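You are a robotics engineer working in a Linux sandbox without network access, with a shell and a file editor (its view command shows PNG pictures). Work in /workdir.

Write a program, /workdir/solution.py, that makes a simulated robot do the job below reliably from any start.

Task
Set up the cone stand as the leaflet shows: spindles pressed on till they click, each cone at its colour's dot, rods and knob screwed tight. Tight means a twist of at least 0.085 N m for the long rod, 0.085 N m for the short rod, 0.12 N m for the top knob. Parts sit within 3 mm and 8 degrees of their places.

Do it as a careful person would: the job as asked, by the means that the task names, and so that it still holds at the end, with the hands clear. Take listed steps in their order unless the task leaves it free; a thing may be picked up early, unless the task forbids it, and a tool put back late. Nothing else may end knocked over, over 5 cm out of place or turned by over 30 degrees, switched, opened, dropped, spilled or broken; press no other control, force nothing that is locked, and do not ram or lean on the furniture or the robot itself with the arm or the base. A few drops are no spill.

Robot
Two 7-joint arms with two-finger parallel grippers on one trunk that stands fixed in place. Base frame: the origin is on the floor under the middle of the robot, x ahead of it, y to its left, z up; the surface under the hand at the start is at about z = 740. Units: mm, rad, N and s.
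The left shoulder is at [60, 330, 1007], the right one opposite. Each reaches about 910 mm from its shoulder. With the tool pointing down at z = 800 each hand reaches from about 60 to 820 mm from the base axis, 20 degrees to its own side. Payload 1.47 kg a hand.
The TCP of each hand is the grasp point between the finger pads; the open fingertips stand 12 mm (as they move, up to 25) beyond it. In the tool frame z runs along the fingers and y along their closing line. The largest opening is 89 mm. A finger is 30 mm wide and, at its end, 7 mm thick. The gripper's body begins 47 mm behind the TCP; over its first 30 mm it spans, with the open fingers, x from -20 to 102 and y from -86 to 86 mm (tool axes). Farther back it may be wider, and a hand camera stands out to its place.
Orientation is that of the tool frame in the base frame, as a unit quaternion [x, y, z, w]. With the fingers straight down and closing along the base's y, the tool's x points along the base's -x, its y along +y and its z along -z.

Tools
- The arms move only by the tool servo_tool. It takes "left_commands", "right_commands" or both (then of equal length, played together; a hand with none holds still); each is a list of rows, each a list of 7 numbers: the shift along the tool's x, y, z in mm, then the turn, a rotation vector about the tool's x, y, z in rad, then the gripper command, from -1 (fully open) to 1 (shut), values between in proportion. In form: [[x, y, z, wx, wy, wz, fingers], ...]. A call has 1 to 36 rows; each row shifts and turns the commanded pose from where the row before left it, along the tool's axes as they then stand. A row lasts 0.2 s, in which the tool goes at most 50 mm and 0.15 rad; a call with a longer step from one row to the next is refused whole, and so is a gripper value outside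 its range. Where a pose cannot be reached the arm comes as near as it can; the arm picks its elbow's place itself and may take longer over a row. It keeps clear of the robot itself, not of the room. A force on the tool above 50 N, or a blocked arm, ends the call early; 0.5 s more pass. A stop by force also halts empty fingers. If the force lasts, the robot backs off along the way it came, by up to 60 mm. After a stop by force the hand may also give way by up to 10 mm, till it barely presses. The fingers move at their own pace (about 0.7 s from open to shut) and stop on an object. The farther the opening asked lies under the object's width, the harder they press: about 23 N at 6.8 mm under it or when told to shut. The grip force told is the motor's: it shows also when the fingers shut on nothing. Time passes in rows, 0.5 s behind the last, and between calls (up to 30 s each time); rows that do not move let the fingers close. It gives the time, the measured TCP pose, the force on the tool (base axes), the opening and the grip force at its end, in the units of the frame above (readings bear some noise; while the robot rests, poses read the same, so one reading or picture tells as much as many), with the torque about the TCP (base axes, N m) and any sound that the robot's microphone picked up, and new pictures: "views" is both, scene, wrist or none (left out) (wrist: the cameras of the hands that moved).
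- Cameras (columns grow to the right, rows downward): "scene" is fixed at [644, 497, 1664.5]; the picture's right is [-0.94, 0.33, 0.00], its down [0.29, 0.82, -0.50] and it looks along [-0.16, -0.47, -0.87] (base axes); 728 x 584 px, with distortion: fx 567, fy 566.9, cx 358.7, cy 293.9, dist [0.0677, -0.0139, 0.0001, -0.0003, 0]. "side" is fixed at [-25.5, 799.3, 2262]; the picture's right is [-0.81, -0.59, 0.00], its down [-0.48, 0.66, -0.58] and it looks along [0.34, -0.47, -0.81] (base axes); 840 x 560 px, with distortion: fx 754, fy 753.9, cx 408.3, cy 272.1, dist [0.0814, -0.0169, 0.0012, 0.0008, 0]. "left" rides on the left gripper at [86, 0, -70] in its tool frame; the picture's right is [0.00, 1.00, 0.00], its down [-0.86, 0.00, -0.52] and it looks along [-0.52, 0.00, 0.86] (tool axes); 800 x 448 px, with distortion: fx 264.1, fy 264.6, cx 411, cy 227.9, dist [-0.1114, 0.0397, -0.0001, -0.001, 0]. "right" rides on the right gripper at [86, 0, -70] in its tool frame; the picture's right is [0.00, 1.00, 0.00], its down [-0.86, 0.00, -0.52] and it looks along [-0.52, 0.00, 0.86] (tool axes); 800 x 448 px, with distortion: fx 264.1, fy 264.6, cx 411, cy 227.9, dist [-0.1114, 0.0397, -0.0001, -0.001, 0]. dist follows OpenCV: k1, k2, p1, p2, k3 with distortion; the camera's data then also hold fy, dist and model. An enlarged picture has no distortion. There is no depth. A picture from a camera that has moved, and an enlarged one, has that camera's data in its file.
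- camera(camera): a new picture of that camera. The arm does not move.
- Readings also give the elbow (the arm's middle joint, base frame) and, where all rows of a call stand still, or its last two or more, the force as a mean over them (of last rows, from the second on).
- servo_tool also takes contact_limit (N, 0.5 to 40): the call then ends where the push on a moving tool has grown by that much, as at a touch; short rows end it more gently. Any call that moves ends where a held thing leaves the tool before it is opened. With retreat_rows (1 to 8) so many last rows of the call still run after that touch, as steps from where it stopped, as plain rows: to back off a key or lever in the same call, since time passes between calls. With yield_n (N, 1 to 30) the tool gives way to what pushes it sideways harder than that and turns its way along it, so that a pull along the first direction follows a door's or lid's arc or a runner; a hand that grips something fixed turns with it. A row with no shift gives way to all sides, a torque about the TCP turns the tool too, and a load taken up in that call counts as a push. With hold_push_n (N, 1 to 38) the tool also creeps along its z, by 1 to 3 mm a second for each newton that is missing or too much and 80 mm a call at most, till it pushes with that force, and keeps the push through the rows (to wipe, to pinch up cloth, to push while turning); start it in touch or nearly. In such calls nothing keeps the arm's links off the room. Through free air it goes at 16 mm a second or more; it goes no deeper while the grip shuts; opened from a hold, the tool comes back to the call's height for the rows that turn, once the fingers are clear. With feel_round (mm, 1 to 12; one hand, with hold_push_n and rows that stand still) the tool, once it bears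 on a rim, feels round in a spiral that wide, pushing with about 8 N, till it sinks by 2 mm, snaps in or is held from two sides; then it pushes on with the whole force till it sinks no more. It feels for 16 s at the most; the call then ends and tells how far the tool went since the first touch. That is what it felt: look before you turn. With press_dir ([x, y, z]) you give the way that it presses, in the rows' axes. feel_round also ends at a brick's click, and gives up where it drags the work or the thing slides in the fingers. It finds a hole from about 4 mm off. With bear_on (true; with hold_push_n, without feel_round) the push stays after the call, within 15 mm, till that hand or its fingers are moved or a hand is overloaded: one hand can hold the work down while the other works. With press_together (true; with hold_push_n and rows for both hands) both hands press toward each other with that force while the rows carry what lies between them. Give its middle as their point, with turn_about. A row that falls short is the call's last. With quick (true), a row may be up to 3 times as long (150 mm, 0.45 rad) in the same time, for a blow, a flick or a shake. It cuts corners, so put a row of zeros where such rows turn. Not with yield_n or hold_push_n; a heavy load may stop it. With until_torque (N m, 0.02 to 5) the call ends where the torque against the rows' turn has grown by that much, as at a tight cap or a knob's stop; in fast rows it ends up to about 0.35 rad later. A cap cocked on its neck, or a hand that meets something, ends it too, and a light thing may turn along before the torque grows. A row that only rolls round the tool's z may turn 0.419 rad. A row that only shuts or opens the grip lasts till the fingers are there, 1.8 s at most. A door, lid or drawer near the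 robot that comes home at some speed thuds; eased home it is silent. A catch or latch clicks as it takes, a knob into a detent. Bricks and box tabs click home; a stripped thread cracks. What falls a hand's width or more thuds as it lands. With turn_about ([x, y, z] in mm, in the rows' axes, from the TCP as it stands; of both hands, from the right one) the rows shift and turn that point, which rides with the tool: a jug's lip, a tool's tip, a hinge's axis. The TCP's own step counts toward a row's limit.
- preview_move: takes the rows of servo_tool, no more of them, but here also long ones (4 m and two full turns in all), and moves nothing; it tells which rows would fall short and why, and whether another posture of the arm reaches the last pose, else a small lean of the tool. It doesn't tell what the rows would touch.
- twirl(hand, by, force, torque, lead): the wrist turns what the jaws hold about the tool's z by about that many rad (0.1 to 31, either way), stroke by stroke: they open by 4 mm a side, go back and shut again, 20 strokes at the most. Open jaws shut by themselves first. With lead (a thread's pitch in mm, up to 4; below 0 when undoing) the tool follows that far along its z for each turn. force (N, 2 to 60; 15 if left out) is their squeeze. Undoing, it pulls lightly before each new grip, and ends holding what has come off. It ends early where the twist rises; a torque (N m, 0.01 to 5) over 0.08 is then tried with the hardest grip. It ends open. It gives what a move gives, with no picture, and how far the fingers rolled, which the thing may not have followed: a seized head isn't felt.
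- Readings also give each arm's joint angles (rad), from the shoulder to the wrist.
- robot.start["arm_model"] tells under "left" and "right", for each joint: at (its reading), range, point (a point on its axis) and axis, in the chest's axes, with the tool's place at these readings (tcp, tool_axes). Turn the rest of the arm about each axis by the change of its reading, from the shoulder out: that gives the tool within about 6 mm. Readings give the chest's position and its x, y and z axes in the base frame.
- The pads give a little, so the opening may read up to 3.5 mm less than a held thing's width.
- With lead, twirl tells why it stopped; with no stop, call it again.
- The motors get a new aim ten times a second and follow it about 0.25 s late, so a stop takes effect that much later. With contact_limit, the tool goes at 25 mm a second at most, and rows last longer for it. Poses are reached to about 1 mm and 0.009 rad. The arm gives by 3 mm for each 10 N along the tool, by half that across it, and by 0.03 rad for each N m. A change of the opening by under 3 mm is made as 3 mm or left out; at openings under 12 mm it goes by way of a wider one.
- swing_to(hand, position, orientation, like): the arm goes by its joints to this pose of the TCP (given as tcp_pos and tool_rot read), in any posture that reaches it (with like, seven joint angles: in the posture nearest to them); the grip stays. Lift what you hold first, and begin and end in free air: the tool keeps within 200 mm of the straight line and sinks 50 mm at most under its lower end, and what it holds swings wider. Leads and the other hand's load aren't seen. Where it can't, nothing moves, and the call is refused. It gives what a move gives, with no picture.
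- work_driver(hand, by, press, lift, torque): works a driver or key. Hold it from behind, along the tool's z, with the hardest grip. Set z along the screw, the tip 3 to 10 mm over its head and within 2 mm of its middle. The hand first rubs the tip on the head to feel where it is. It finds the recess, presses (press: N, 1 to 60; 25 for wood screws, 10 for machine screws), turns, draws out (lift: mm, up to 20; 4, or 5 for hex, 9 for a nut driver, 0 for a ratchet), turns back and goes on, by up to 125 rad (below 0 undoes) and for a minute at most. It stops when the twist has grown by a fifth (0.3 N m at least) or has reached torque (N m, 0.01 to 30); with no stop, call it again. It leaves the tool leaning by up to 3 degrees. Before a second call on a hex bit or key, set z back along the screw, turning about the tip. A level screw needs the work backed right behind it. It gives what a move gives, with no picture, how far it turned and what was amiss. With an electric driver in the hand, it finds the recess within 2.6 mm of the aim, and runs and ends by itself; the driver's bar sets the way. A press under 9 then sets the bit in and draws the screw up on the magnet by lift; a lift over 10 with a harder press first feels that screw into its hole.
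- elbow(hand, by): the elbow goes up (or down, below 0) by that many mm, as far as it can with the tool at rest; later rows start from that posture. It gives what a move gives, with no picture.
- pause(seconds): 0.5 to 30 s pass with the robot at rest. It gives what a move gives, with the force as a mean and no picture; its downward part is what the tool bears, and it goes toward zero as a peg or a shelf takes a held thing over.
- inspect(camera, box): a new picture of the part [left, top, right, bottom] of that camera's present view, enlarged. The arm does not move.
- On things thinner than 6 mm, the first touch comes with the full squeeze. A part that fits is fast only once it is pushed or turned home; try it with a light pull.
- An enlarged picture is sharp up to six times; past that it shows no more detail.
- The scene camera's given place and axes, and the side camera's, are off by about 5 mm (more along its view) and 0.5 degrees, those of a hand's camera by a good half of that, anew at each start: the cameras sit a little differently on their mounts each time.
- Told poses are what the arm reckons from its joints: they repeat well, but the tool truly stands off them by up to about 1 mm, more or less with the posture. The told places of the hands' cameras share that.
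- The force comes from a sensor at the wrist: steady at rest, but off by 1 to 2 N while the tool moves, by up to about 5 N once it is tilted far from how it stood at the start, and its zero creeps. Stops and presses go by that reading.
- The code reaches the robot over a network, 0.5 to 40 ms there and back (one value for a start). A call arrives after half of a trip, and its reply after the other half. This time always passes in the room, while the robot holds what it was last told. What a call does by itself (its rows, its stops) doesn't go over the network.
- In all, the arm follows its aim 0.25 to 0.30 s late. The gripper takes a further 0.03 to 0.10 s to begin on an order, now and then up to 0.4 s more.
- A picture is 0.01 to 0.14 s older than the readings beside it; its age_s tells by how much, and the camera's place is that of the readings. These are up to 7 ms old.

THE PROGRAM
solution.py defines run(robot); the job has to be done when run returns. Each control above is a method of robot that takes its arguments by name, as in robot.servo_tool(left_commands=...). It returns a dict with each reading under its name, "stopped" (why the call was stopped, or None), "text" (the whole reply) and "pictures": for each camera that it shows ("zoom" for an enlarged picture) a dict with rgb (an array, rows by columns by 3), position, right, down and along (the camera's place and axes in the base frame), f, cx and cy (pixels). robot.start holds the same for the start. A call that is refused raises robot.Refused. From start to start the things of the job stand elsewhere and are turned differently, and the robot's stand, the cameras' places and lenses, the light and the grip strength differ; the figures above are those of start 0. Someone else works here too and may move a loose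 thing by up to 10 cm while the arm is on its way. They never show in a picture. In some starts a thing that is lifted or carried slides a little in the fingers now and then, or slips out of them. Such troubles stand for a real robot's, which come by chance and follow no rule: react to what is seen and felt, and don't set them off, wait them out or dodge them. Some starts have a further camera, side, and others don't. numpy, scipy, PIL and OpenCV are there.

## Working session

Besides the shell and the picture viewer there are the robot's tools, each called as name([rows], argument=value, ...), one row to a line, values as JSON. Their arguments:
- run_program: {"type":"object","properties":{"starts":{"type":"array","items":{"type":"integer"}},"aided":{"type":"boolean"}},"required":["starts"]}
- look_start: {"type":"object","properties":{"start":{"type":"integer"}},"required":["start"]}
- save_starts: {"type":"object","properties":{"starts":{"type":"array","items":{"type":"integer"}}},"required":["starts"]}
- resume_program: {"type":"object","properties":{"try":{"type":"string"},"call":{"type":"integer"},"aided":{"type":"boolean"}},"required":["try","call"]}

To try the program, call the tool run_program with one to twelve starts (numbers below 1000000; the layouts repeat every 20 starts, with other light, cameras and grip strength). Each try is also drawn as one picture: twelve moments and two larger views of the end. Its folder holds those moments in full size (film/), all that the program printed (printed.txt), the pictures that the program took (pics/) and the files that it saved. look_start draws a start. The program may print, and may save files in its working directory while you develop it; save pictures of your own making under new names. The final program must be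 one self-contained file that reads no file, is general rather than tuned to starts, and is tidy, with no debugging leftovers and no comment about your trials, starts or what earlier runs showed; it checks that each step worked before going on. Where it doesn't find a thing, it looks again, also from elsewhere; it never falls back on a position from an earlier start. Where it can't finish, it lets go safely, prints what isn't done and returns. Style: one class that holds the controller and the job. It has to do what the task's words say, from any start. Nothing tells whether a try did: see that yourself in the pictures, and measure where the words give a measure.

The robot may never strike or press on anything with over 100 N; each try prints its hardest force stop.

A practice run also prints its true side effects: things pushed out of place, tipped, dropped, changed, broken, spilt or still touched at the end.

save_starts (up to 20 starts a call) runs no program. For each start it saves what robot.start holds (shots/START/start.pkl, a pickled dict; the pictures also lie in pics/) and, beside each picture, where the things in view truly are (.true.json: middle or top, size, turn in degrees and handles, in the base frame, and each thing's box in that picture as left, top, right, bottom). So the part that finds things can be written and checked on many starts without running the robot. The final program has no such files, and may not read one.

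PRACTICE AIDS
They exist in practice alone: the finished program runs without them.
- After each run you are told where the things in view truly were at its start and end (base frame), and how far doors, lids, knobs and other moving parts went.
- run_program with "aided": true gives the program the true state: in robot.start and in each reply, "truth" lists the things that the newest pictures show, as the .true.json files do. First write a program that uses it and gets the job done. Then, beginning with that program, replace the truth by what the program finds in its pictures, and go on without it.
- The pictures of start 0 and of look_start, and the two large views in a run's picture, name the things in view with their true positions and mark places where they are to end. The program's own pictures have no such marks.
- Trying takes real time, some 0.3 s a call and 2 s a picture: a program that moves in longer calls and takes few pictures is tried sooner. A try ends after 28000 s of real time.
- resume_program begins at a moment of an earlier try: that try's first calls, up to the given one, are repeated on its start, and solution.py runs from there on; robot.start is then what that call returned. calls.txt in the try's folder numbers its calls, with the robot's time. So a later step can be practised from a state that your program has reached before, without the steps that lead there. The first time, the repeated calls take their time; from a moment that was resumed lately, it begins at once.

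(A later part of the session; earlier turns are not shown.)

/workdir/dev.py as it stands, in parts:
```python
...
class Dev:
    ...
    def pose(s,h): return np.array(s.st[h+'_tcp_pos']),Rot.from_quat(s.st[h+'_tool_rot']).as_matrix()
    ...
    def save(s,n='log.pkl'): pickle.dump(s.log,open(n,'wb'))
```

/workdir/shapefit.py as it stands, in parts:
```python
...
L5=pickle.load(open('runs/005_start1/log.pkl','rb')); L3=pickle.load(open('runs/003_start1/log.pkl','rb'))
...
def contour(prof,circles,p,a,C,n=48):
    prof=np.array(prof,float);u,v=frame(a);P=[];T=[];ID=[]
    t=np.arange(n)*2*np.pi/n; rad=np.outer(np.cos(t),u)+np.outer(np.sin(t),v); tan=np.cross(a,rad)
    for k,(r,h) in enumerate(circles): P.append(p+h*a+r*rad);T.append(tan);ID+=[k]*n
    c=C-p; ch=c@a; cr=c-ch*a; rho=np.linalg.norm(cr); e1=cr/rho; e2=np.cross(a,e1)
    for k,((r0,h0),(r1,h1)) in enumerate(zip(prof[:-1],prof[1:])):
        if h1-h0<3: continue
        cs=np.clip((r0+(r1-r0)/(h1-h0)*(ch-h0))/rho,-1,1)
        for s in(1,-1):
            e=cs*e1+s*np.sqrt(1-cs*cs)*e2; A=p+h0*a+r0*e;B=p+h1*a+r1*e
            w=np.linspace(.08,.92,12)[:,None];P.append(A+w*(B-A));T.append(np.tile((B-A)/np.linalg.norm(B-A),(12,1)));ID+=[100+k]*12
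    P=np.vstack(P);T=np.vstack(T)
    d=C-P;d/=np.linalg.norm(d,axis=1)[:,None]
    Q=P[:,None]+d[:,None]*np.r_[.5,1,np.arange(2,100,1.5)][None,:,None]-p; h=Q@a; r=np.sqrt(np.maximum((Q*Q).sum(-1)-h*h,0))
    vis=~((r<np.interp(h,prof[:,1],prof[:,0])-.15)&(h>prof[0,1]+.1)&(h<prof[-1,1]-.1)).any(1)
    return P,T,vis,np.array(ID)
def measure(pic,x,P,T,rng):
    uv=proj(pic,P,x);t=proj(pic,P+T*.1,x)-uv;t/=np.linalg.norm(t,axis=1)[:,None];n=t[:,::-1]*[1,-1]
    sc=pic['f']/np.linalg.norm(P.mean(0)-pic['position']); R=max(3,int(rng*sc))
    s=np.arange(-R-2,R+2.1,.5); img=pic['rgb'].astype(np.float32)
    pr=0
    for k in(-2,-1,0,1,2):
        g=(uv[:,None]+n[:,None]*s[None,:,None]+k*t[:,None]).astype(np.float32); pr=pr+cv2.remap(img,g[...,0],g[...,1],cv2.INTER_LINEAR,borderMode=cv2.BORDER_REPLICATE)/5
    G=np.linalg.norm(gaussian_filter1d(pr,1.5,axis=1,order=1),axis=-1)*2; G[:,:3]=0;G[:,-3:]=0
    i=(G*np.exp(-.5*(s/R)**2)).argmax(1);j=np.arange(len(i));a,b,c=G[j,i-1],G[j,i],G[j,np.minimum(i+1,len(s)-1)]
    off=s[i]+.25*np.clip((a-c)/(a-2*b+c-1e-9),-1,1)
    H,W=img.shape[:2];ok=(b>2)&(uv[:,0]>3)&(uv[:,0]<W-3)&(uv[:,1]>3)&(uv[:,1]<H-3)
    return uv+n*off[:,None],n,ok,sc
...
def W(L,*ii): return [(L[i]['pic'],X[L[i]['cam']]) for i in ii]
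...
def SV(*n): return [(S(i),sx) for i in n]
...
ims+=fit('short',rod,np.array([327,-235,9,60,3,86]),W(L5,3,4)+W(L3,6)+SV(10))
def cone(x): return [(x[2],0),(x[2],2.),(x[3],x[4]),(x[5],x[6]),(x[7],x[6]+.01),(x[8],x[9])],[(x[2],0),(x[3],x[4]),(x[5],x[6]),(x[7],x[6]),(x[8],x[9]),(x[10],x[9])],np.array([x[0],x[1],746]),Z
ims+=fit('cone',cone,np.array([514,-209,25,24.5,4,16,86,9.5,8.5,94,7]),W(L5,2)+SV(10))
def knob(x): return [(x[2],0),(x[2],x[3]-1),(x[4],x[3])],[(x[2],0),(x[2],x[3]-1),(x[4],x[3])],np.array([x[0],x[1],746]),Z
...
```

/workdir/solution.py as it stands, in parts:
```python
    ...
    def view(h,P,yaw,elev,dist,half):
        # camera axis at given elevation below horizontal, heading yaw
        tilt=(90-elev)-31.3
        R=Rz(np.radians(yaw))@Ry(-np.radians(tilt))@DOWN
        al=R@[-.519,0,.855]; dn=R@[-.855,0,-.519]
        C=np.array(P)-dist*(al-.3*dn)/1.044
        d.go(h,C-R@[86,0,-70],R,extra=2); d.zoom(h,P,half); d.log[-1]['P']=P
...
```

View /workdir/pics/a.png

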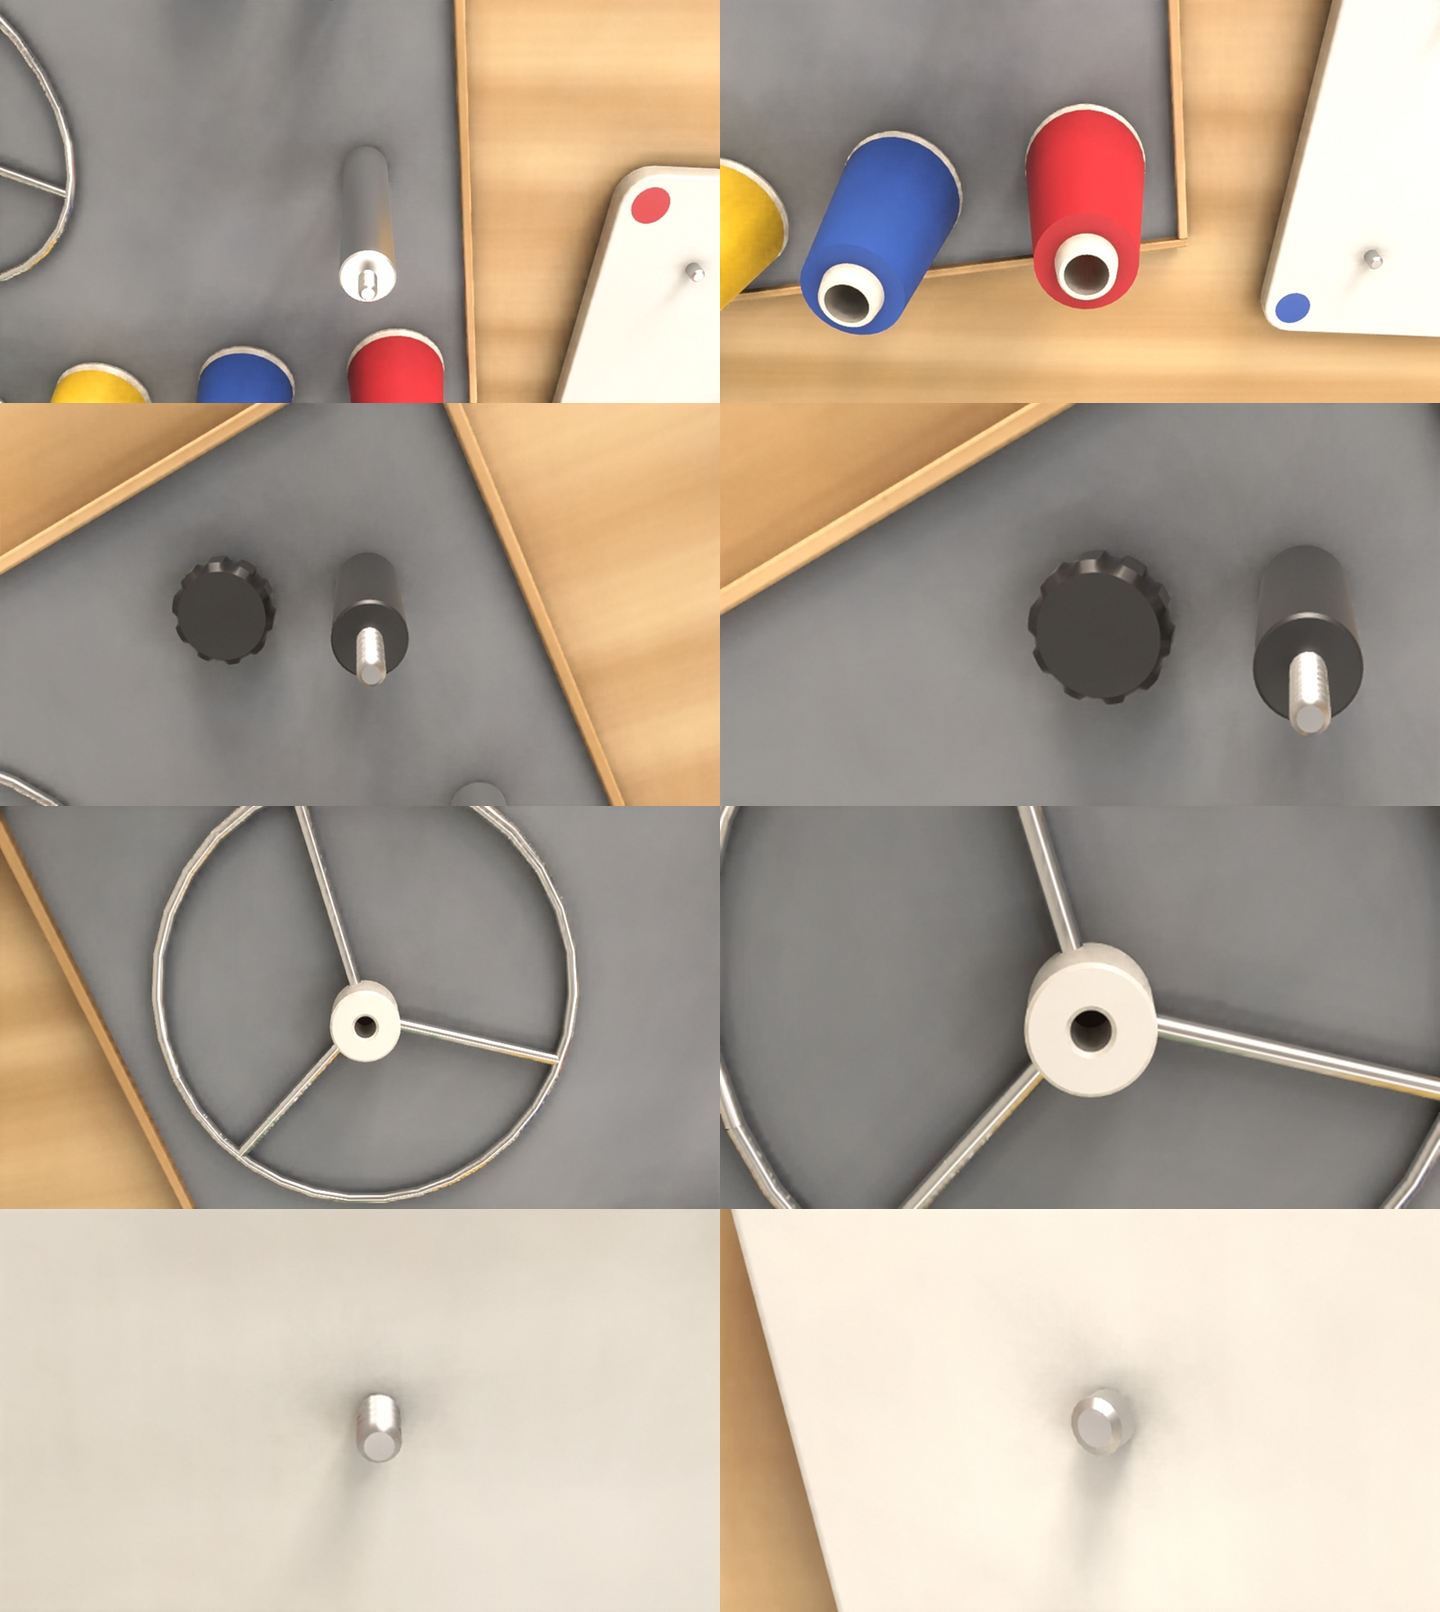

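```bash
cd /workdir; sed -i 's/(x\[2\],2\.),(x\[3\],x\[4\])/(x[2],x[4]-2),(x[3],x[4])/; s/\[(x\[2\],0),(x\[2\],x\[4\]-2),/[(x[2],0),(x[2],.1),(x[2],x[4]-2.5),/; s/if h1-h0<3: continue/if h1-h0<4.5: continue/' shapefit.py; OMP_NUM_THREADS=1 python3 shapefit.py
```

```text
scene [-5.04133155  1.54247585 -8.68094214  0.07278575  0.04904617  0.33663414]
long [ 408.88 -226.51    8.97   95.38    2.92  105.2 ] shift [ 1.3  0.1  1.3 -0.   0.9  0.4  0.2  1.1] mad 0.076
short [ 330.41 -235.71    8.95   63.05    3.05   87.3 ] shift [ 0.2 -0.5  0.3 -0.4  0.2 -0.5  1.8  1.2] mad 0.076
cone [ 514.39 -210.69   23.86   24.59    5.01   17.01   85.66   10.51    7.92
   94.24    7.88] shift [ 1.1 -0.1  1.4  0.3] mad 0.172Traceback (most recent call last):
  File "/workdir/shapefit.py", line 77, in <module>
    ims+=fit('knob',knob,np.array([320.5,-275,13.5,14,11.5]),W(L5,4)+W(L3,6)+SV(10))
         ~~~^^^^^^^^^^^^^^^^^^^^^^^^^^^^^^^^^^^^^^^^^^^^^^^^^^^^^^^^^^^^^^^^^^^^^^^^
  File "/workdir/shapefit.py", line 50, in fit
    s=least_squares(res,x,loss='cauchy',f_scale=rng/4,max_nfev=8);x=s.x
    return func(*args, **kwargs)
    result = trf(vector_fun.fun, vector_fun.jac, x0, f0, J0, lb, ub, ftol, xtol,
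                 gtol, max_nfev, x_scale, loss_function, tr_solver,
                 tr_options.copy(), verbose, callback=callback_wrapped)
    return trf_no_bounds(
        fun, jac, x0, f0, J0, ftol, xtol, gtol, max_nfev, x_scale,
        loss_function, tr_solver, tr_options, verbose, callback=callback)
    f_new = fun(x_new)
    self._update_fun()
    ~~~~~~~~~~~~~~~~^^
    self.f = self.fun_wrapped(xp_copy(self.x))
             ~~~~~~~~~~~~~~~~^^^^^^^^^^^^^^^^^
    return np.atleast_1d(self.fun(x))
                         ~~~~~~~~^^^
    return self.f(x, *self.args, **self.kwargs)
           ~~~~~~^^^^^^^^^^^^^^^^^^^^^^^^^^^^^^
  File "/workdir/shapefit.py", line 48, in res
    P=contour(*model(x[:k]),cam(pic,c)[0])[0]; o.append((((pj(i,P,x)-q)*n).sum(1)/sc)[ok]); o.append(x[k+2*i:k+2*i+2]*(.3 if c is not None else .01))
                                                           ~~~~~~~~~^~
ValueError: operands could not be broadcast together with shapes (144,2) (168,2) 
```

View /workdir/pics/a.png

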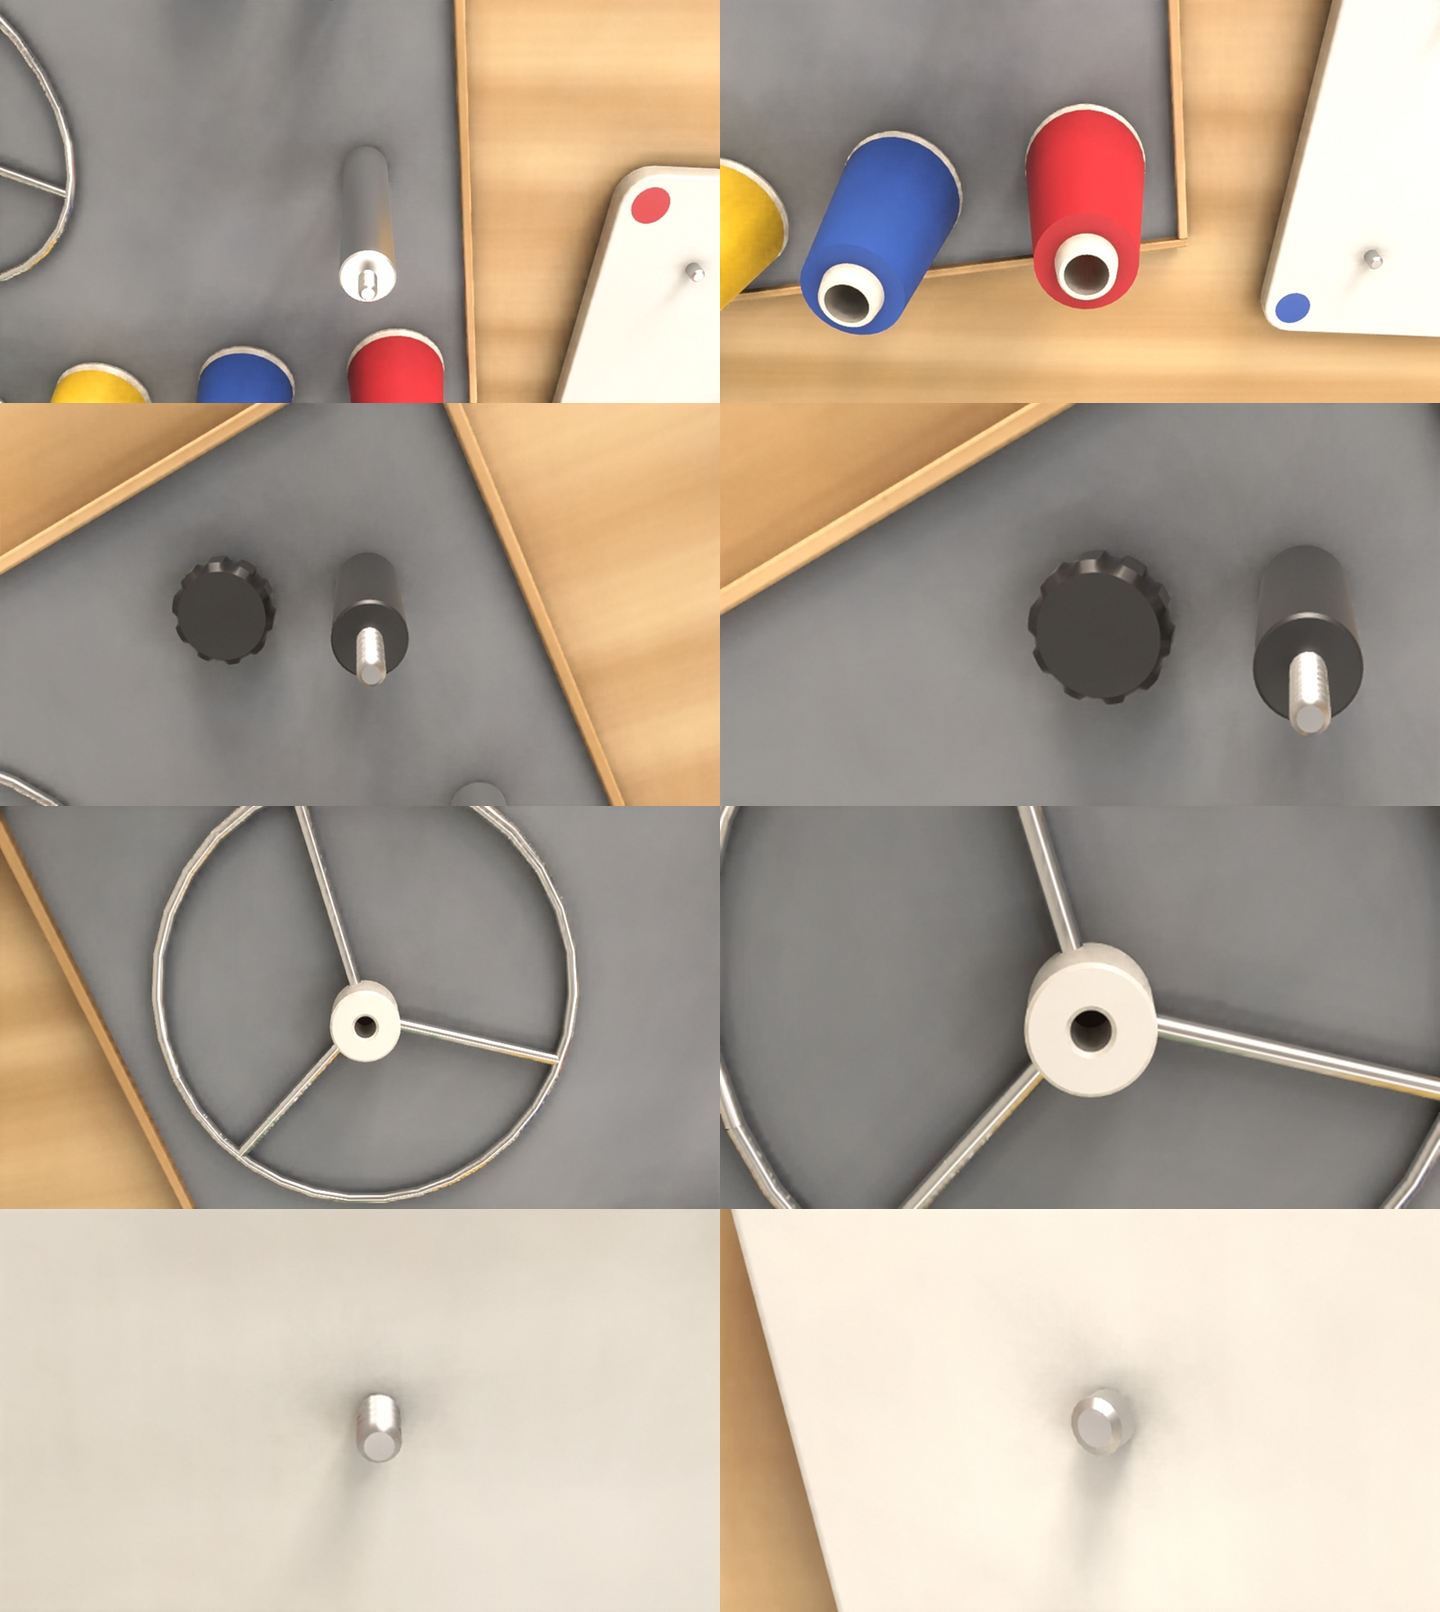

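```bash
cd /workdir; python3 - <<'E'
s=open('shapefit.py').read()
s=s.replace("if h1-h0<4.5: continue","h1=max(h1,h0+1e-3)")
s=s.replace("ID+=[100+k]*12","ID+=[100+k if h1-h0>4.5 else -1]*12")
s=s.replace("return P,T,vis,np.array(ID)","return P,T,vis&(np.array(ID)>=0),np.array(ID)")
s=s.replace("[320.5,-275,13.5,14,11.5]","[320,-275.5,13.5,17,11.5]").replace("W(L5,4)+W(L3,6)+SV(10))\ndef ring","W(L5,4)+W(L3,6))\ndef ring")
s=s.replace("[514,-209,25,24.5,4,16,86,9.5,8.5,94,7]","[514,-210,25,24.5,4,17,86,10.5,9.5,94,7.9]")
open('shapefit.py','w').write(s)
E
OMP_NUM_THREADS=1 python3 shapefit.py 2>&1 | tail -20
```

```text
scene [-5.04133155  1.54247585 -8.68094214  0.07278575  0.04904617  0.33663414]
long [ 408.88 -226.51    8.97   95.38    2.92  105.2 ] shift [ 1.3  0.1  1.3 -0.   0.9  0.4  0.2  1.1] mad 0.076
short [ 330.39 -235.71    8.95   63.05    3.05   87.32] shift [ 0.2 -0.5  0.3 -0.4  0.2 -0.4  1.8  1.2] mad 0.075
cone [ 514.39 -210.67   23.85   24.59    5.01   17.01   85.66   10.51    7.92
   94.24    7.88] shift [ 1.2 -0.1  1.4  0.3] mad 0.177
knob [ 320.48 -276.07   14.55    5.83   14.54] shift [0.1 2.7 0.3 1. ] mad 0.134
ring [ 394.04 -414.04   11.12   16.36    3.4    66.81   69.87] shift [ 0.1  0.1  0.  -0. ] mad 0.055
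holder [441.99 151.3   16.89  12.98  33.53   4.36] shift [ 0.3  3.  -3.8 -0.3] mad 0.053
pad [354.76 290.74  26.22   8.6    8.62] shift [ 1.2 -1.1  1.5 -1.2 -1.   1.8] mad 0.035
spindle [445.08 338.33 797.92  16.63  -1.39   5.97  12.02   1.16  51.58] shift [-31.8  -4.3  -0.    0. ] mad 0.175
cstud [503.69 -32.19   3.     9.48] shift [ 0.2 -0.3 -0.1 -0.2] mad 0.08
stud [451.67 -78.37   3.01   8.11] shift [-0.  -0.  -0.   0.1] mad 0.029
```

View /workdir/pics/a.png

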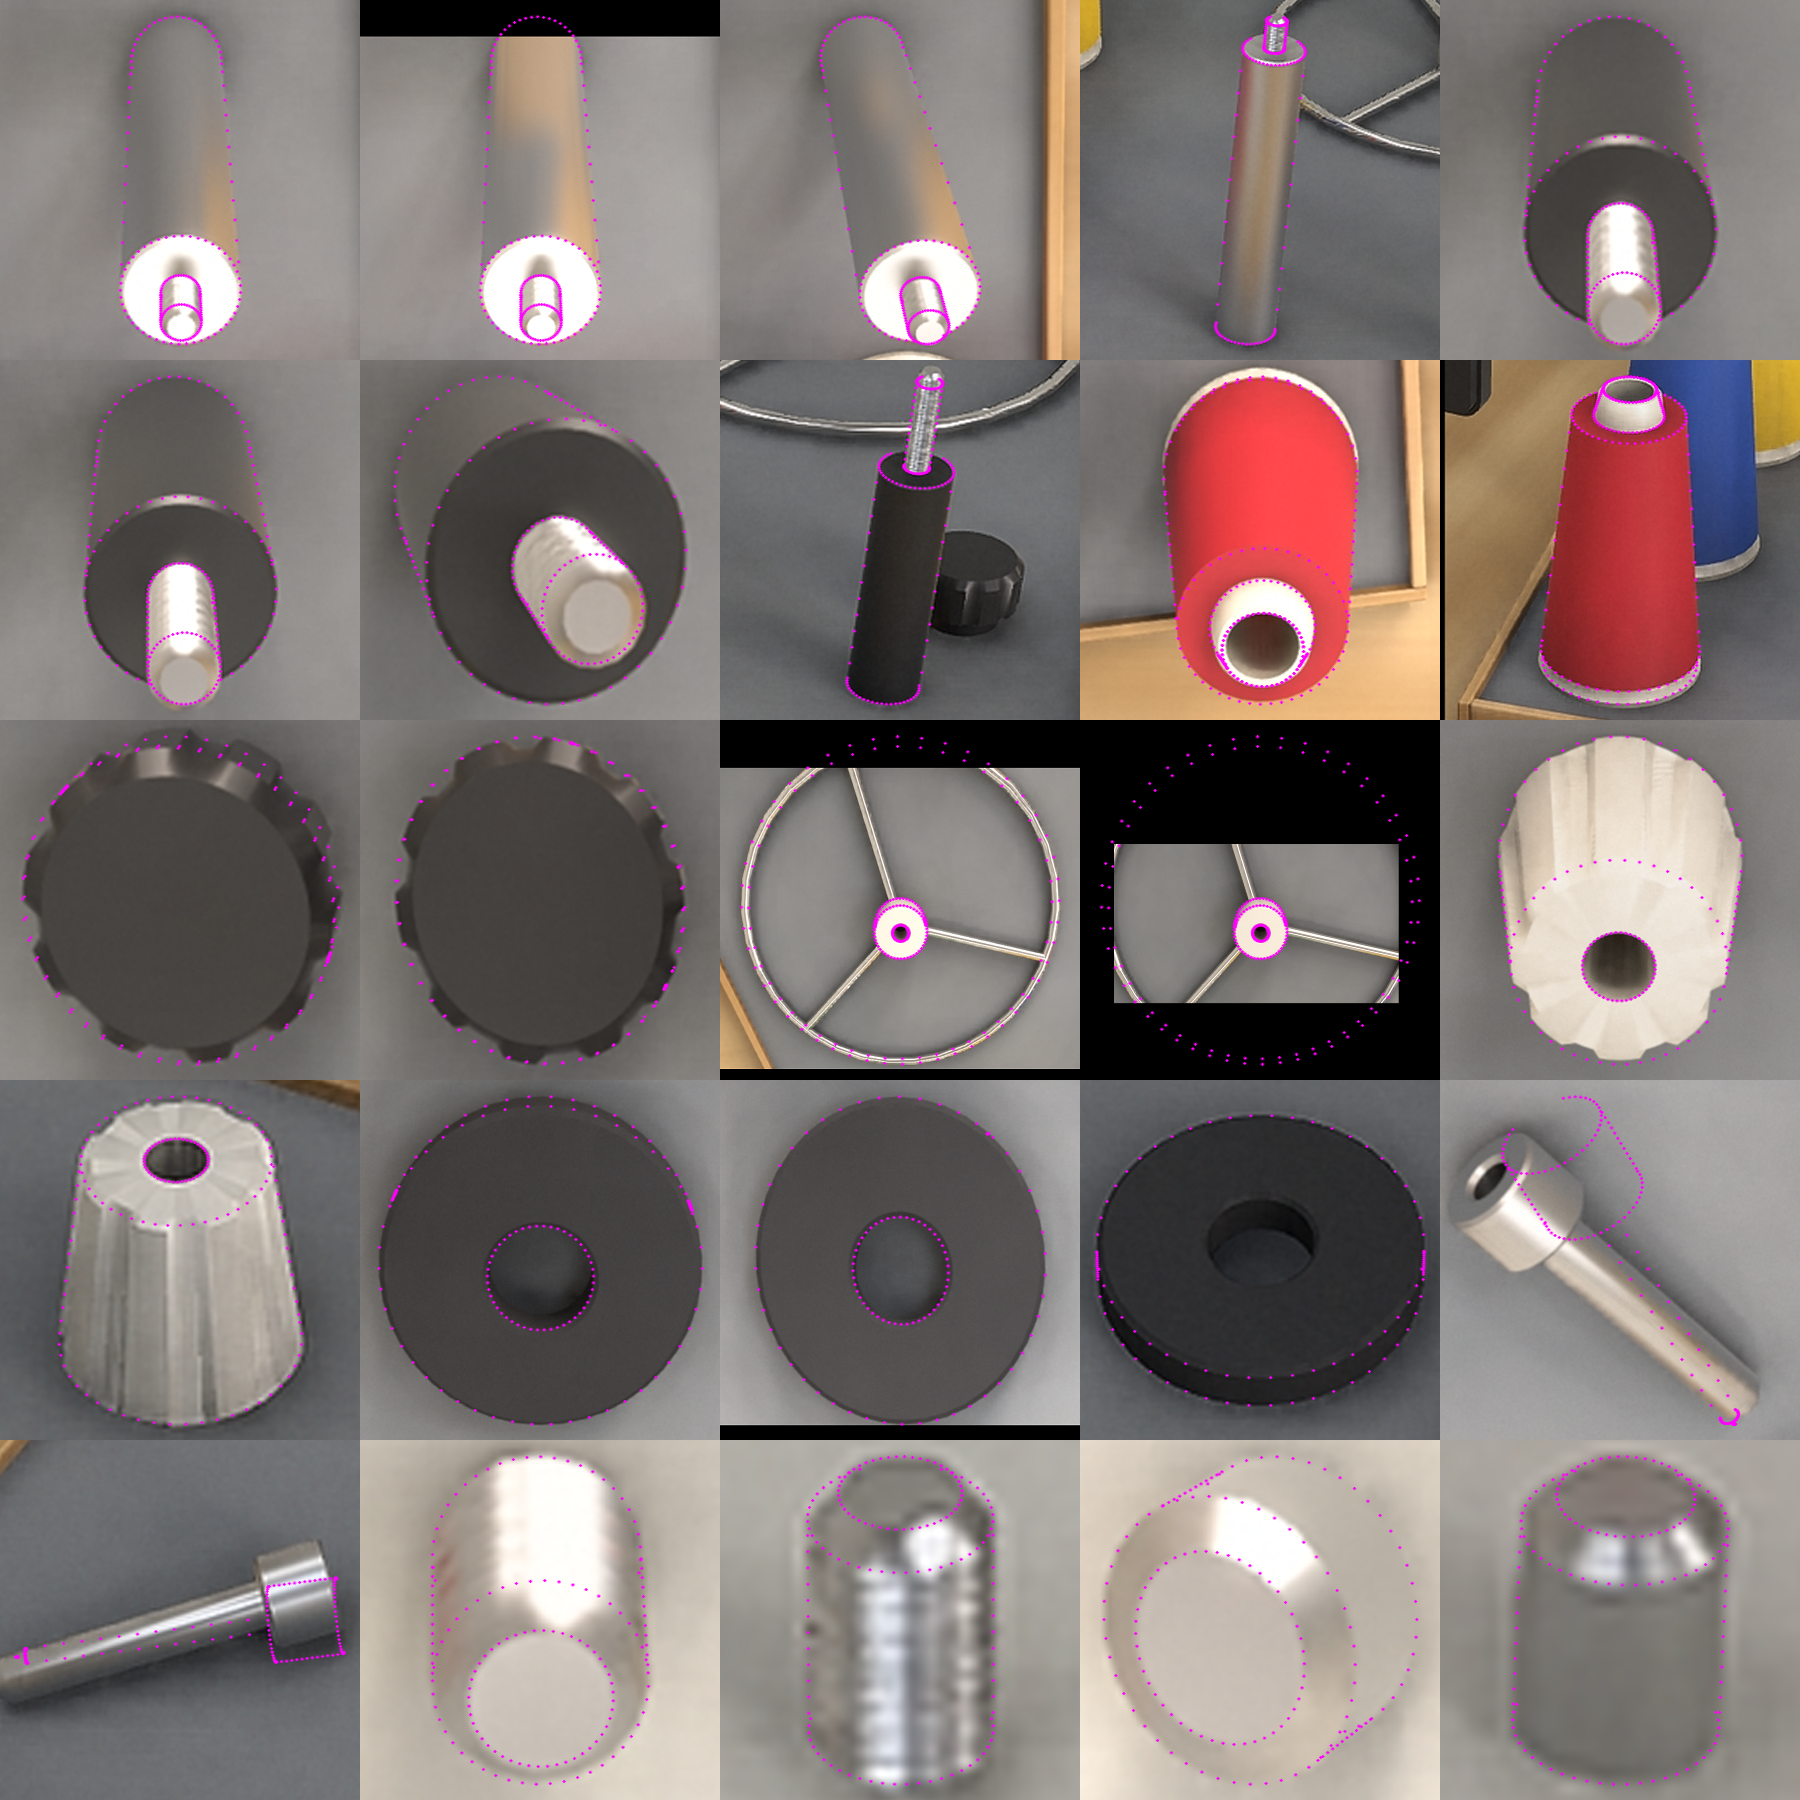

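```bash
mkdir -p /workdir/src; cd /workdir; cat > src/a_vision.py <<'E'
"""Sets up the thread cone stand: spindles, pads, holders, rods, cones, guide ring and knob.

Lengths are in mm and angles in rad, in the robot's base frame unless said otherwise.
A round part's pose is the middle of its foot and the direction of its axis.
"""
from types import SimpleNamespace as Record

import cv2
import numpy as np
from scipy.ndimage import gaussian_filter1d
from scipy.optimize import least_squares
from scipy.spatial.transform import Rotation

UP = np.array([0.0, 0.0, 1.0])
DEG = np.pi / 180

# ---------------------------------------------------------------- the kit

PLATE_HALF, PLATE_CORNER, PLATE_THICK = 90.0, 12.0, 14.0
STUD_OFFSET, DOT_OFFSET, DOT_RADIUS = 49.2, 77.2, 7.8
CORNERS = np.array([[1.0, 1, 0], [-1, 1, 0], [-1, -1, 0], [1, -1, 0]])
COLOURS = ("blue", "green", "red", "yellow")
TRAY_FLOOR, TRAY_RIM = 6.0, 11.0
RING_RADIUS, RING_WIRE = 68.4, 1.6

# Profiles as (radius, height, edge that shows from every side), from the foot's axis round to the top's.
PROFILES = {
    "spindle": [(3.1, 8, 0), (3.1, 0.8, 1), (3.9, 0, 0), (7.3, 0, 0), (8, 0.7, 1), (8, 11.3, 1), (7.3, 12, 0),
                (4, 12, 0), (4, 56.5, 0), (2.7, 58, 1), (0, 58, 0)],
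    "pad": [(8.7, 4, 0), (8.7, 0, 0), (25.2, 0, 0), (26, 0.8, 0), (26, 8.2, 0), (25.2, 9, 0), (8.9, 9, 1), (8.7, 4, 0)],
    "holder": [(4.4, 20, 0), (4.4, 0, 1), (16.7, 0, 0), (12.7, 34, 0), (4.4, 34, 1), (4.4, 20, 0)],
    "long rod": [(3, 8, 0), (3, 0, 1), (8.4, 0, 0), (9, 0.6, 0), (9, 94.5, 1), (8.5, 95, 0), (3, 95, 0),
                 (3, 103.8, 0), (1.9, 105, 0), (0, 105, 0)],
    "short rod": [(3, 8, 0), (3, 0, 0), (8.4, 0, 0), (9, 0.6, 0), (9, 62.5, 0), (8.5, 63, 0), (3, 63, 1),
                  (3, 87.8, 0), (1.9, 89, 0), (0, 89, 0)],
    "cone": [(20, 20, 0), (23, 0, 1), (25, 0, 0), (25, 3, 0), (24.6, 4.6, 1), (17, 85.7, 0), (10.5, 85.7, 1),
             (9.3, 94, 0), (7.9, 94, 1), (7.9, 80, 0)],
    "ring": [(3.4, 9, 0), (3.4, 0, 1), (10.4, 0, 0), (11, 0.6, 0), (11, 17.4, 0), (10.4, 18, 0), (3.4, 18, 1), (3.4, 9, 0)],
    "knob": [(3, 8, 0), (3, 0, 0), (13.4, 0, 0), (14.1, 0.7, 0), (14.1, 14.5, 0), (12.6, 16, 0), (0, 16, 0)],
}


def unit(v):
    return v / np.linalg.norm(v, axis=-1, keepdims=True)


def turn(vector):
    return Rotation.from_rotvec(np.array(vector, float)).as_matrix()


def turn_vector(matrix):
    return Rotation.from_matrix(matrix).as_rotvec()


def swing(a, b):
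    """The least turn that takes direction a to direction b."""
    cross = np.cross(a, b)
    size = np.linalg.norm(cross)
    return np.eye(3) if size < 1e-9 else turn(cross / size * np.arctan2(size, a @ b))


def heading(yaw):
    return np.array([np.cos(yaw), np.sin(yaw), 0.0])


def angle(a, b):
    return float(np.arccos(np.clip(unit(a) @ unit(b), -1, 1)))


def wrapped(a, period=2 * np.pi):
    return (a + period / 2) % period - period / 2


def build_shape(profile):
    """Samples a profile's circles and flanks once, so that contours are quick to draw."""
    points = np.array(profile, float)
    steps = np.diff(points[:, :2], axis=0)
    normals = unit(np.c_[steps[:, 1], -steps[:, 0]])
    circles, flanks = [], []
    for i in range(1, len(points) - 1):
        r, h, marked = points[i]
        convex = steps[i - 1, 0] * steps[i, 1] - steps[i - 1, 1] * steps[i, 0] > 0
        count = int(np.clip(r * 3.2, 16, 56))
        if convex or marked:
            circles += [(r, h, t, marked, *normals[i - 1], *normals[i])
                        for t in (np.arange(count) + 0.5) * 2 * np.pi / count]
        if steps[i, 1] > 4:
            count = int(np.clip(steps[i, 1] / 2.2, 4, 22))
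            flanks += [(*(points[i, :2] + w * steps[i]), side, steps[i, 0] / steps[i, 1])
                       for w in (np.arange(count) + 0.5) / count for side in (1, -1)]
    rising = np.flatnonzero(steps[:, 1] > 0)
    outer = np.concatenate([points[i:i + 2, :2] + [[0, 1e-4], [0, 0]] for i in rising])
    return Record(circles=np.array(circles).T, flanks=np.array(flanks).T, radii=outer[:, 0], heights=outer[:, 1],
                  length=outer[-1, 1], radius=outer[:, 0].max())


SHAPES = {kind: build_shape(profile) for kind, profile in PROFILES.items()}


def radius_at(kind, height):
    return np.interp(height, SHAPES[kind].heights, SHAPES[kind].radii, left=0, right=0)


def part(kind, foot, axis=UP, **more):
    return Record(kind=kind, foot=np.array(foot, float), axis=np.array(axis, float), **more)


def moved(thing, **changes):
    return Record(**{**vars(thing), **changes})


def point_on(thing, height):
    return thing.foot + np.multiply.outer(height, thing.axis)


def middle(thing):
    return point_on(thing, SHAPES[thing.kind].length / 2 if thing.kind in SHAPES else 0)


def on_plate(plate, local):
    return plate.foot + np.asarray(local) @ turn(UP * plate.yaw).T


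def circle(radius, count):
    t = (np.arange(count) + 0.5) * 2 * np.pi / count
    out = np.c_[np.cos(t), np.sin(t), 0 * t]
    return radius * out, np.cross(UP, out)


def plate_contour(plate, eye):
    """The plate's dots, and those of its top edges that face away from the eye."""
    rim, along = circle(DOT_RADIUS, 20)
    points, tangents = [rim + c * DOT_OFFSET for c in CORNERS], [along] * 4
    local_eye = turn(UP * plate.yaw).T @ (eye - plate.foot)
    for out in map(heading, np.arange(4) * np.pi / 2):
        if local_eye @ out < PLATE_HALF - 10:
            side = np.cross(UP, out)
            points.append(out * (PLATE_HALF - 0.3) + np.outer(np.linspace(-66, 66, 6), side))
            tangents.append(np.tile(side, (6, 1)))
    return on_plate(plate, np.vstack(points)), np.vstack(tangents) @ turn(UP * plate.yaw).T


def contour(thing, eye):
    """Points and tangents of the edges that a thing shows to an eye."""
    if thing.kind == "plate":
        return plate_contour(thing, eye)
    if thing.kind == "dot":
        rim, along = circle(DOT_RADIUS, 32)
        return thing.foot + rim, along
    shape = SHAPES[thing.kind]
    high = (eye - thing.foot) @ thing.axis
    toward = eye - thing.foot - high * thing.axis + [1e-6, 2e-6, 3e-6]
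    away = np.linalg.norm(toward)
    frame = np.array([toward / away, np.cross(thing.axis, toward / away), thing.axis])
    r, h, t, marked, r1, h1, r2, h2 = shape.circles
    before, after = (nr * (away * np.cos(t) - r) + nh * (high - h) > 0 for nr, nh in ((r1, h1), (r2, h2)))
    shown = (before != after) | (before & (marked > 0))
    r, h, t = r[shown], h[shown], t[shown]
    points, tangents = [np.c_[r * np.cos(t), r * np.sin(t), h]], [np.c_[-np.sin(t), np.cos(t), 0 * t]]
    r, h, side, slope = shape.flanks
    cos = (r + slope * (high - h)) / away
    sin = side * np.sqrt(np.maximum(1 - cos ** 2, 0))
    points.append(np.c_[r * cos, r * sin, h][abs(cos) < 1])
    tangents.append(np.c_[slope * cos, slope * sin, 1 + 0 * h][abs(cos) < 1])
    if thing.kind == "ring":
        for radius in (RING_RADIUS - RING_WIRE, RING_RADIUS + RING_WIRE):
            rim, along = circle(radius, 24)
            points.append(rim + UP * RING_WIRE)
            tangents.append(along)
    points, tangents = np.vstack(points), np.vstack(tangents)
    rays = points[:, None] + unit([away, 0, high] - points)[:, None] * np.geomspace(1.5, shape.length + 20, 18)[:, None]
    hidden = (np.hypot(rays[..., 0], rays[..., 1]) < radius_at(thing.kind, rays[..., 2]) - 0.2).any(axis=1)
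    return thing.foot + points[~hidden] @ frame, unit(tangents[~hidden]) @ frame


# ---------------------------------------------------------------- pictures

def make_view(picture, fix=np.zeros(6)):
    """An enlarged picture with its camera, the camera's mounting error taken out."""
    u, _, v = np.linalg.svd(np.array([picture["right"], picture["down"], picture["along"]], float))
    axes = turn(fix[3:]) @ u @ v
    lens = np.array([[picture["f"], 0, picture["cx"] - 0.5], [0, picture["f"], picture["cy"] - 0.5], [0, 0, 1]])
    return Record(picture=picture, rgb=np.ascontiguousarray(picture["rgb"]), f=picture["f"], matrix=lens @ axes,
                  eye=np.array(picture["position"], float) + (u @ v).T @ fix[:3], edges={}, blind=None, smooth=None)


def project(view, points):
    q = (points - view.eye) @ view.matrix.T
    return q[..., :2] / np.maximum(q[..., 2:], 1e-3)


def in_sight(view, pixels, margin=2):
    rows, columns = view.rgb.shape[:2]
    inside = ((pixels >= margin) & (pixels < [columns - margin, rows - margin])).all(axis=-1)
    if view.blind is not None:
        at = np.where(inside[..., None], pixels, 0).astype(int)
        inside &= view.blind[at[..., 1], at[..., 0]] == 0
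    return inside


def sample(image, pixels):
    pixels = np.clip(pixels, -9, 9999).astype(np.float32)
    return cv2.remap(image, pixels[..., 0], pixels[..., 1], cv2.INTER_LINEAR, borderMode=cv2.BORDER_REPLICATE)


def colour_at(view, points):
    """The median colour at those of some points that are in sight, or None."""
    pixels = project(view, points)
    pixels = pixels[in_sight(view, pixels)]
    return np.median(sample(view.rgb, pixels[None])[0], axis=0) if len(pixels) >= 0.3 * len(points) else None


def colour_name(rgb):
    if rgb is None or rgb.max() - rgb.min() < 0.2 * rgb.max() + 5:
        return None
    hue = cv2.cvtColor(np.float32([[rgb]]) / 255, cv2.COLOR_RGB2HSV)[0, 0, 0]
    return "red" if hue < 20 or hue > 320 else "yellow" if hue < 75 else "green" if hue < 180 else "blue"


def edge_maps(view, reach):
    """For eight directions, how clear an edge runs that way within some pixels of each pixel."""
    reach = int(round(reach))
    if None not in view.edges:
        image = cv2.GaussianBlur(np.sqrt(view.rgb.astype(np.float32) + 12) * 22, (0, 0), 0.9)
        gx, gy = (cv2.Sobel(image, cv2.CV_32F, *order, scale=1 / 8) for order in ((1, 0), (0, 1)))
        xx, yy, xy = (cv2.GaussianBlur((a * b).mean(axis=2), (0, 0), 0.8) for a, b in ((gx, gx), (gy, gy), (gx, gy)))
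        power = np.hypot(xx - yy, 2 * xy) + 1e-6
        strength = np.sqrt(power)
        strength = np.maximum(strength - 0.8 * cv2.blur(np.minimum(strength, 3), (15, 15)), 0)
        clear = strength ** 2 / (strength ** 2 + 2.0 ** 2) * 255
        cos, sin = (xx - yy) / power, 2 * xy / power
        view.edges[None] = [(clear * np.clip((cos * np.float32(np.cos(t)) + sin * np.float32(np.sin(t)) - 0.6) / 0.3, 0, 1))
                            .astype(np.uint8) for t in np.arange(8) * np.pi / 4]
    if reach not in view.edges:
        disc = cv2.getStructuringElement(cv2.MORPH_ELLIPSE, (2 * reach + 1,) * 2)
        maps = np.array([cv2.addWeighted(cv2.dilate(m, disc), 0.8, m, 0.2, 0) for m in view.edges[None]])
        maps[:, [0, -1]] = maps[:, :, [0, -1]] = 60
        if view.blind is not None:
            maps[:, view.blind > 0] = 60
        view.edges[reach] = maps
    return view.edges[reach]


def image_normals(view, points, tangents):
    pixels = project(view, points)
    along = unit(project(view, points + 0.1 * tangents) - pixels + 1e-9)
    return pixels, along[:, ::-1] * [1, -1]


def match(view, thing, shifts, tolerance, most=70):
    """How well a thing's contour lies on the picture's edges (0 to 1), for each of many shifts."""
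    points, tangents = contour(thing, view.eye)
    some = np.linspace(0, len(points) - 1, min(most, len(points))).astype(int)
    _, normals = image_normals(view, points[some], tangents[some])
    maps = edge_maps(view, tolerance * view.f / (50 * round(np.linalg.norm(thing.foot - view.eye) / 50 + 0.5)))
    way = np.round(np.arctan2(normals[:, 1], normals[:, 0]) * 8 / np.pi).astype(np.int32) % 8
    a = ((points[some] - view.eye) @ view.matrix.T).astype(np.float32)
    b = (shifts @ view.matrix.T).astype(np.float32)
    depth = np.maximum(a[:, 2] + b[:, 2:], 1)
    columns = np.clip((a[:, 0] + b[:, :1]) / depth + 0.5, 0, maps.shape[2] - 1).astype(np.int32)
    rows = np.clip((a[:, 1] + b[:, 1:2]) / depth + 0.5, 0, maps.shape[1] - 1).astype(np.int32)
    return maps.ravel().take((way * maps.shape[1] + rows) * maps.shape[2] + columns).mean(axis=1) / 255


def grid(half, step, first=(1, 0, 0), second=(0, 1, 0)):
    ticks = np.arange(-round(half / step), round(half / step) + 1) * step
    return (ticks[:, None, None] * np.array(first) + ticks[None, :, None] * np.array(second)).reshape(-1, 3).astype(float)


def edge_offsets(view, thing, reach):
    """Contour points in sight, their plane normals, and how far (mm) the nearest clear edge is from each."""
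    points, tangents = contour(thing, view.eye)
    pixels, normals = image_normals(view, points, tangents)
    seen = in_sight(view, pixels, 3)
    total = len(points)
    points, tangents, pixels, normals = points[seen], tangents[seen], pixels[seen], normals[seen]
    if len(points) < 6:
        return points[:0], points[:0], np.zeros(0), np.zeros(0), total
    if view.smooth is None:
        view.smooth = np.sqrt(view.rgb.astype(np.float32) + 12) * 22
    planes = unit(np.cross(tangents, points - view.eye))
    scale = ((project(view, points + 0.1 * planes) - pixels) * normals).sum(axis=1) * 10
    span = max(2.0, reach * np.median(abs(scale)))
    steps = np.arange(-span - 4, span + 4.1, 0.5)
    line = pixels[:, None] + normals[:, None] * steps[:, None]
    profile = sum(sample(view.smooth, line + k * normals[:, None, ::-1] * [1, -1]) for k in (-1.5, 0, 1.5)) / 3
    slope = np.sqrt(((gaussian_filter1d(profile, 1.6, axis=1, order=1) * 2) ** 2).mean(axis=2))
    peak = (slope >= np.roll(slope, 1, 1)) & (slope > np.roll(slope, -1, 1)) & (abs(steps) <= span)
    clear = slope ** 2 / (slope ** 2 + 3.0 ** 2) * peak
    i, j = np.arange(len(points)), (clear * np.exp(-(steps / span) ** 2)).argmax(axis=1)
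    a, b, c = slope[i, j - 1], slope[i, j], slope[i, j + 1]
    offsets = steps[j] + 0.25 * np.clip((a - c) / np.minimum(a - 2 * b + c, -1e-6), -1, 1)
    return points, planes, offsets / scale, clear[i, j], total


def refine(views, thing, slack=(9, 9, 9), lean=0.3, reaches=(1.6, 1.1, 0.8, 0.6, 0.5)):
    """Fits a thing to the edges in some views, within about `slack` (mm) and `lean` (rad) of its given pose."""
    stiff = np.diag(0.5 / np.r_[slack, lean, lean, 1.0 if thing.kind == "plate" else lean] ** 2)
    change = np.zeros(6)
    for reach in reaches:
        centre = middle(thing)
        points, planes, offsets, clear = (np.concatenate(column) for column in
                                          zip(*[edge_offsets(view, thing, reach)[:4] for view in views]))
        rows = np.c_[planes, np.cross(points - centre, planes)]
        step = np.zeros(6)
        for _ in range(4):
            weights = clear / (1 + ((offsets - rows @ step) / (reach * 0.4)) ** 2)
            step = np.linalg.solve(rows.T * weights @ rows + stiff, rows.T * weights @ offsets - stiff @ change)
        change += step
        if thing.kind == "plate":
            thing = moved(thing, foot=thing.foot + step[:3], yaw=thing.yaw + step[5])
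        else:
            spin = turn(step[3:])
            thing = moved(thing, foot=centre + step[:3] + spin @ (thing.foot - centre), axis=spin @ thing.axis)
    return moved(thing, score=min(support(view, thing) for view in views))


def support(view, thing):
    """The share of a thing's contour that lies on clear edges."""
    allowed = 0.45 + 0.5 * np.linalg.norm(thing.foot - view.eye) / view.f
    _, _, offsets, clear, total = edge_offsets(view, thing, 1.3 * allowed)
    return float((np.minimum(clear / 0.4, 1) * (abs(offsets) < allowed)).sum() / max(len(clear), 0.6 * total, 1))
E
cat > viz.py <<'E'
import numpy as np, cv2
from PIL import Image
def draw(S,view,things,crop=None,size=360,label=None):
    ims=view.rgb.copy(); uvs=[S.project(view,S.contour(t,view.eye)[0]) for t in things]
    if view.blind is not None: ims[view.blind>0]=ims[view.blind>0]//2+np.uint8([0,60,0])
    if crop and uvs:
        uv=np.vstack(uvs);ce=(uv.max(0)+uv.min(0))/2;z=size/((uv.max(0)-uv.min(0)).max()*crop)
        ims=cv2.warpAffine(ims,np.array([[z,0,size/2-z*ce[0]],[0,z,size/2-z*ce[1]]]),(size,size),flags=cv2.INTER_CUBIC); uvs=[(u-ce)*z+size/2 for u in uvs]
    for t,uv in zip(things,uvs):
        for q in np.clip(uv,-999,9999): cv2.circle(ims,(int(q[0]*16),int(q[1]*16)),12,(255,0,255),-1,cv2.LINE_AA,4)
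        if hasattr(t,'score') and not crop: cv2.putText(ims,f'{t.kind[:5]} {t.score:.2f}',tuple(int(x) for x in np.clip(uv.min(0),12,9999)),0,.45,(0,255,255),1,cv2.LINE_AA)
    if label: cv2.putText(ims,label,(3,14),0,.45,(0,255,255),1,cv2.LINE_AA)
    return ims
def sheet(ims,cols,out,scale=1):
    H=max(i.shape[0] for i in ims);W=max(i.shape[1] for i in ims);m=np.zeros((-(-len(ims)//cols)*H,cols*W,3),np.uint8)
    for j,i in enumerate(ims): m[j//cols*H:j//cols*H+i.shape[0],j%cols*W:j%cols*W+i.shape[1]]=i
    if scale!=1: m=cv2.resize(m,None,fx=scale,fy=scale,interpolation=cv2.INTER_AREA)
    Image.fromarray(m).save(out)
E
cat > t3.py <<'E'
import sys,pickle,time; sys.path.insert(0,'src')
import a_vision as S
from a_vision import *
from viz import *
X,D=pickle.load(open('cal1.pkl','rb'))
L5=pickle.load(open('runs/005_start1/log.pkl','rb')); L3=pickle.load(open('runs/003_start1/log.pkl','rb'))
def V(e): return make_view(e['pic'],X[e['cam']]*[1,1,1,.01,.01,.01])
np.set_printoptions(precision=2,suppress=True)
ims=[]
for vs,c in (([V(L3[1])],[492,322]),([V(L5[12]),V(L5[11])],[440,232])):
    t=time.time();best=(0,)
    for yaw in np.arange(0,360,5)*DEG:
        a=heading(yaw)*np.cos(.087)-UP*np.sin(.087); th=part('spindle',np.r_[c,754]-29*heading(yaw),a); g=grid(12,1)
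        s=match(vs[0],th,g,.8); i=s.argmax()
        if s[i]>best[0]: best=(s[i],moved(th,foot=th.foot+g[i]))
    print(best,time.time()-t); t=time.time()
    r=refine(vs,best[1],slack=(9,9,3),lean=.1); print(r,middle(r),np.degrees(np.arctan2(r.axis[1],r.axis[0])),time.time()-t)
    ims+=[draw(S,v,[r],1.2,500) for v in vs]
sheet(ims,3,'pics/a.png')
E
OMP_NUM_THREADS=1 python3 t3.py
```

```text
(np.float64(0.6846498599439776), namespace(kind='spindle', foot=array([472.49, 301.49, 754.  ]), axis=array([ 0.7 ,  0.7 , -0.09]))) 0.12712931632995605
namespace(kind='spindle', foot=array([472.12, 301.64, 753.85]), axis=array([ 0.72,  0.68, -0.09]), score=0.9623799920082092) [493.1  321.47 751.12] 43.39008544564972 0.01894688606262207
(np.float64(0.5182072829131652), namespace(kind='spindle', foot=array([411.75, 221.08, 754.  ]), axis=array([ 0.94,  0.34, -0.09]))) 0.169694185256958
namespace(kind='spindle', foot=array([411.25, 221.77, 753.89]), axis=array([ 0.95,  0.32, -0.08]), score=0.7042951583862305) [438.66 230.99 751.71] 18.59934638628297 0.017216920852661133
```

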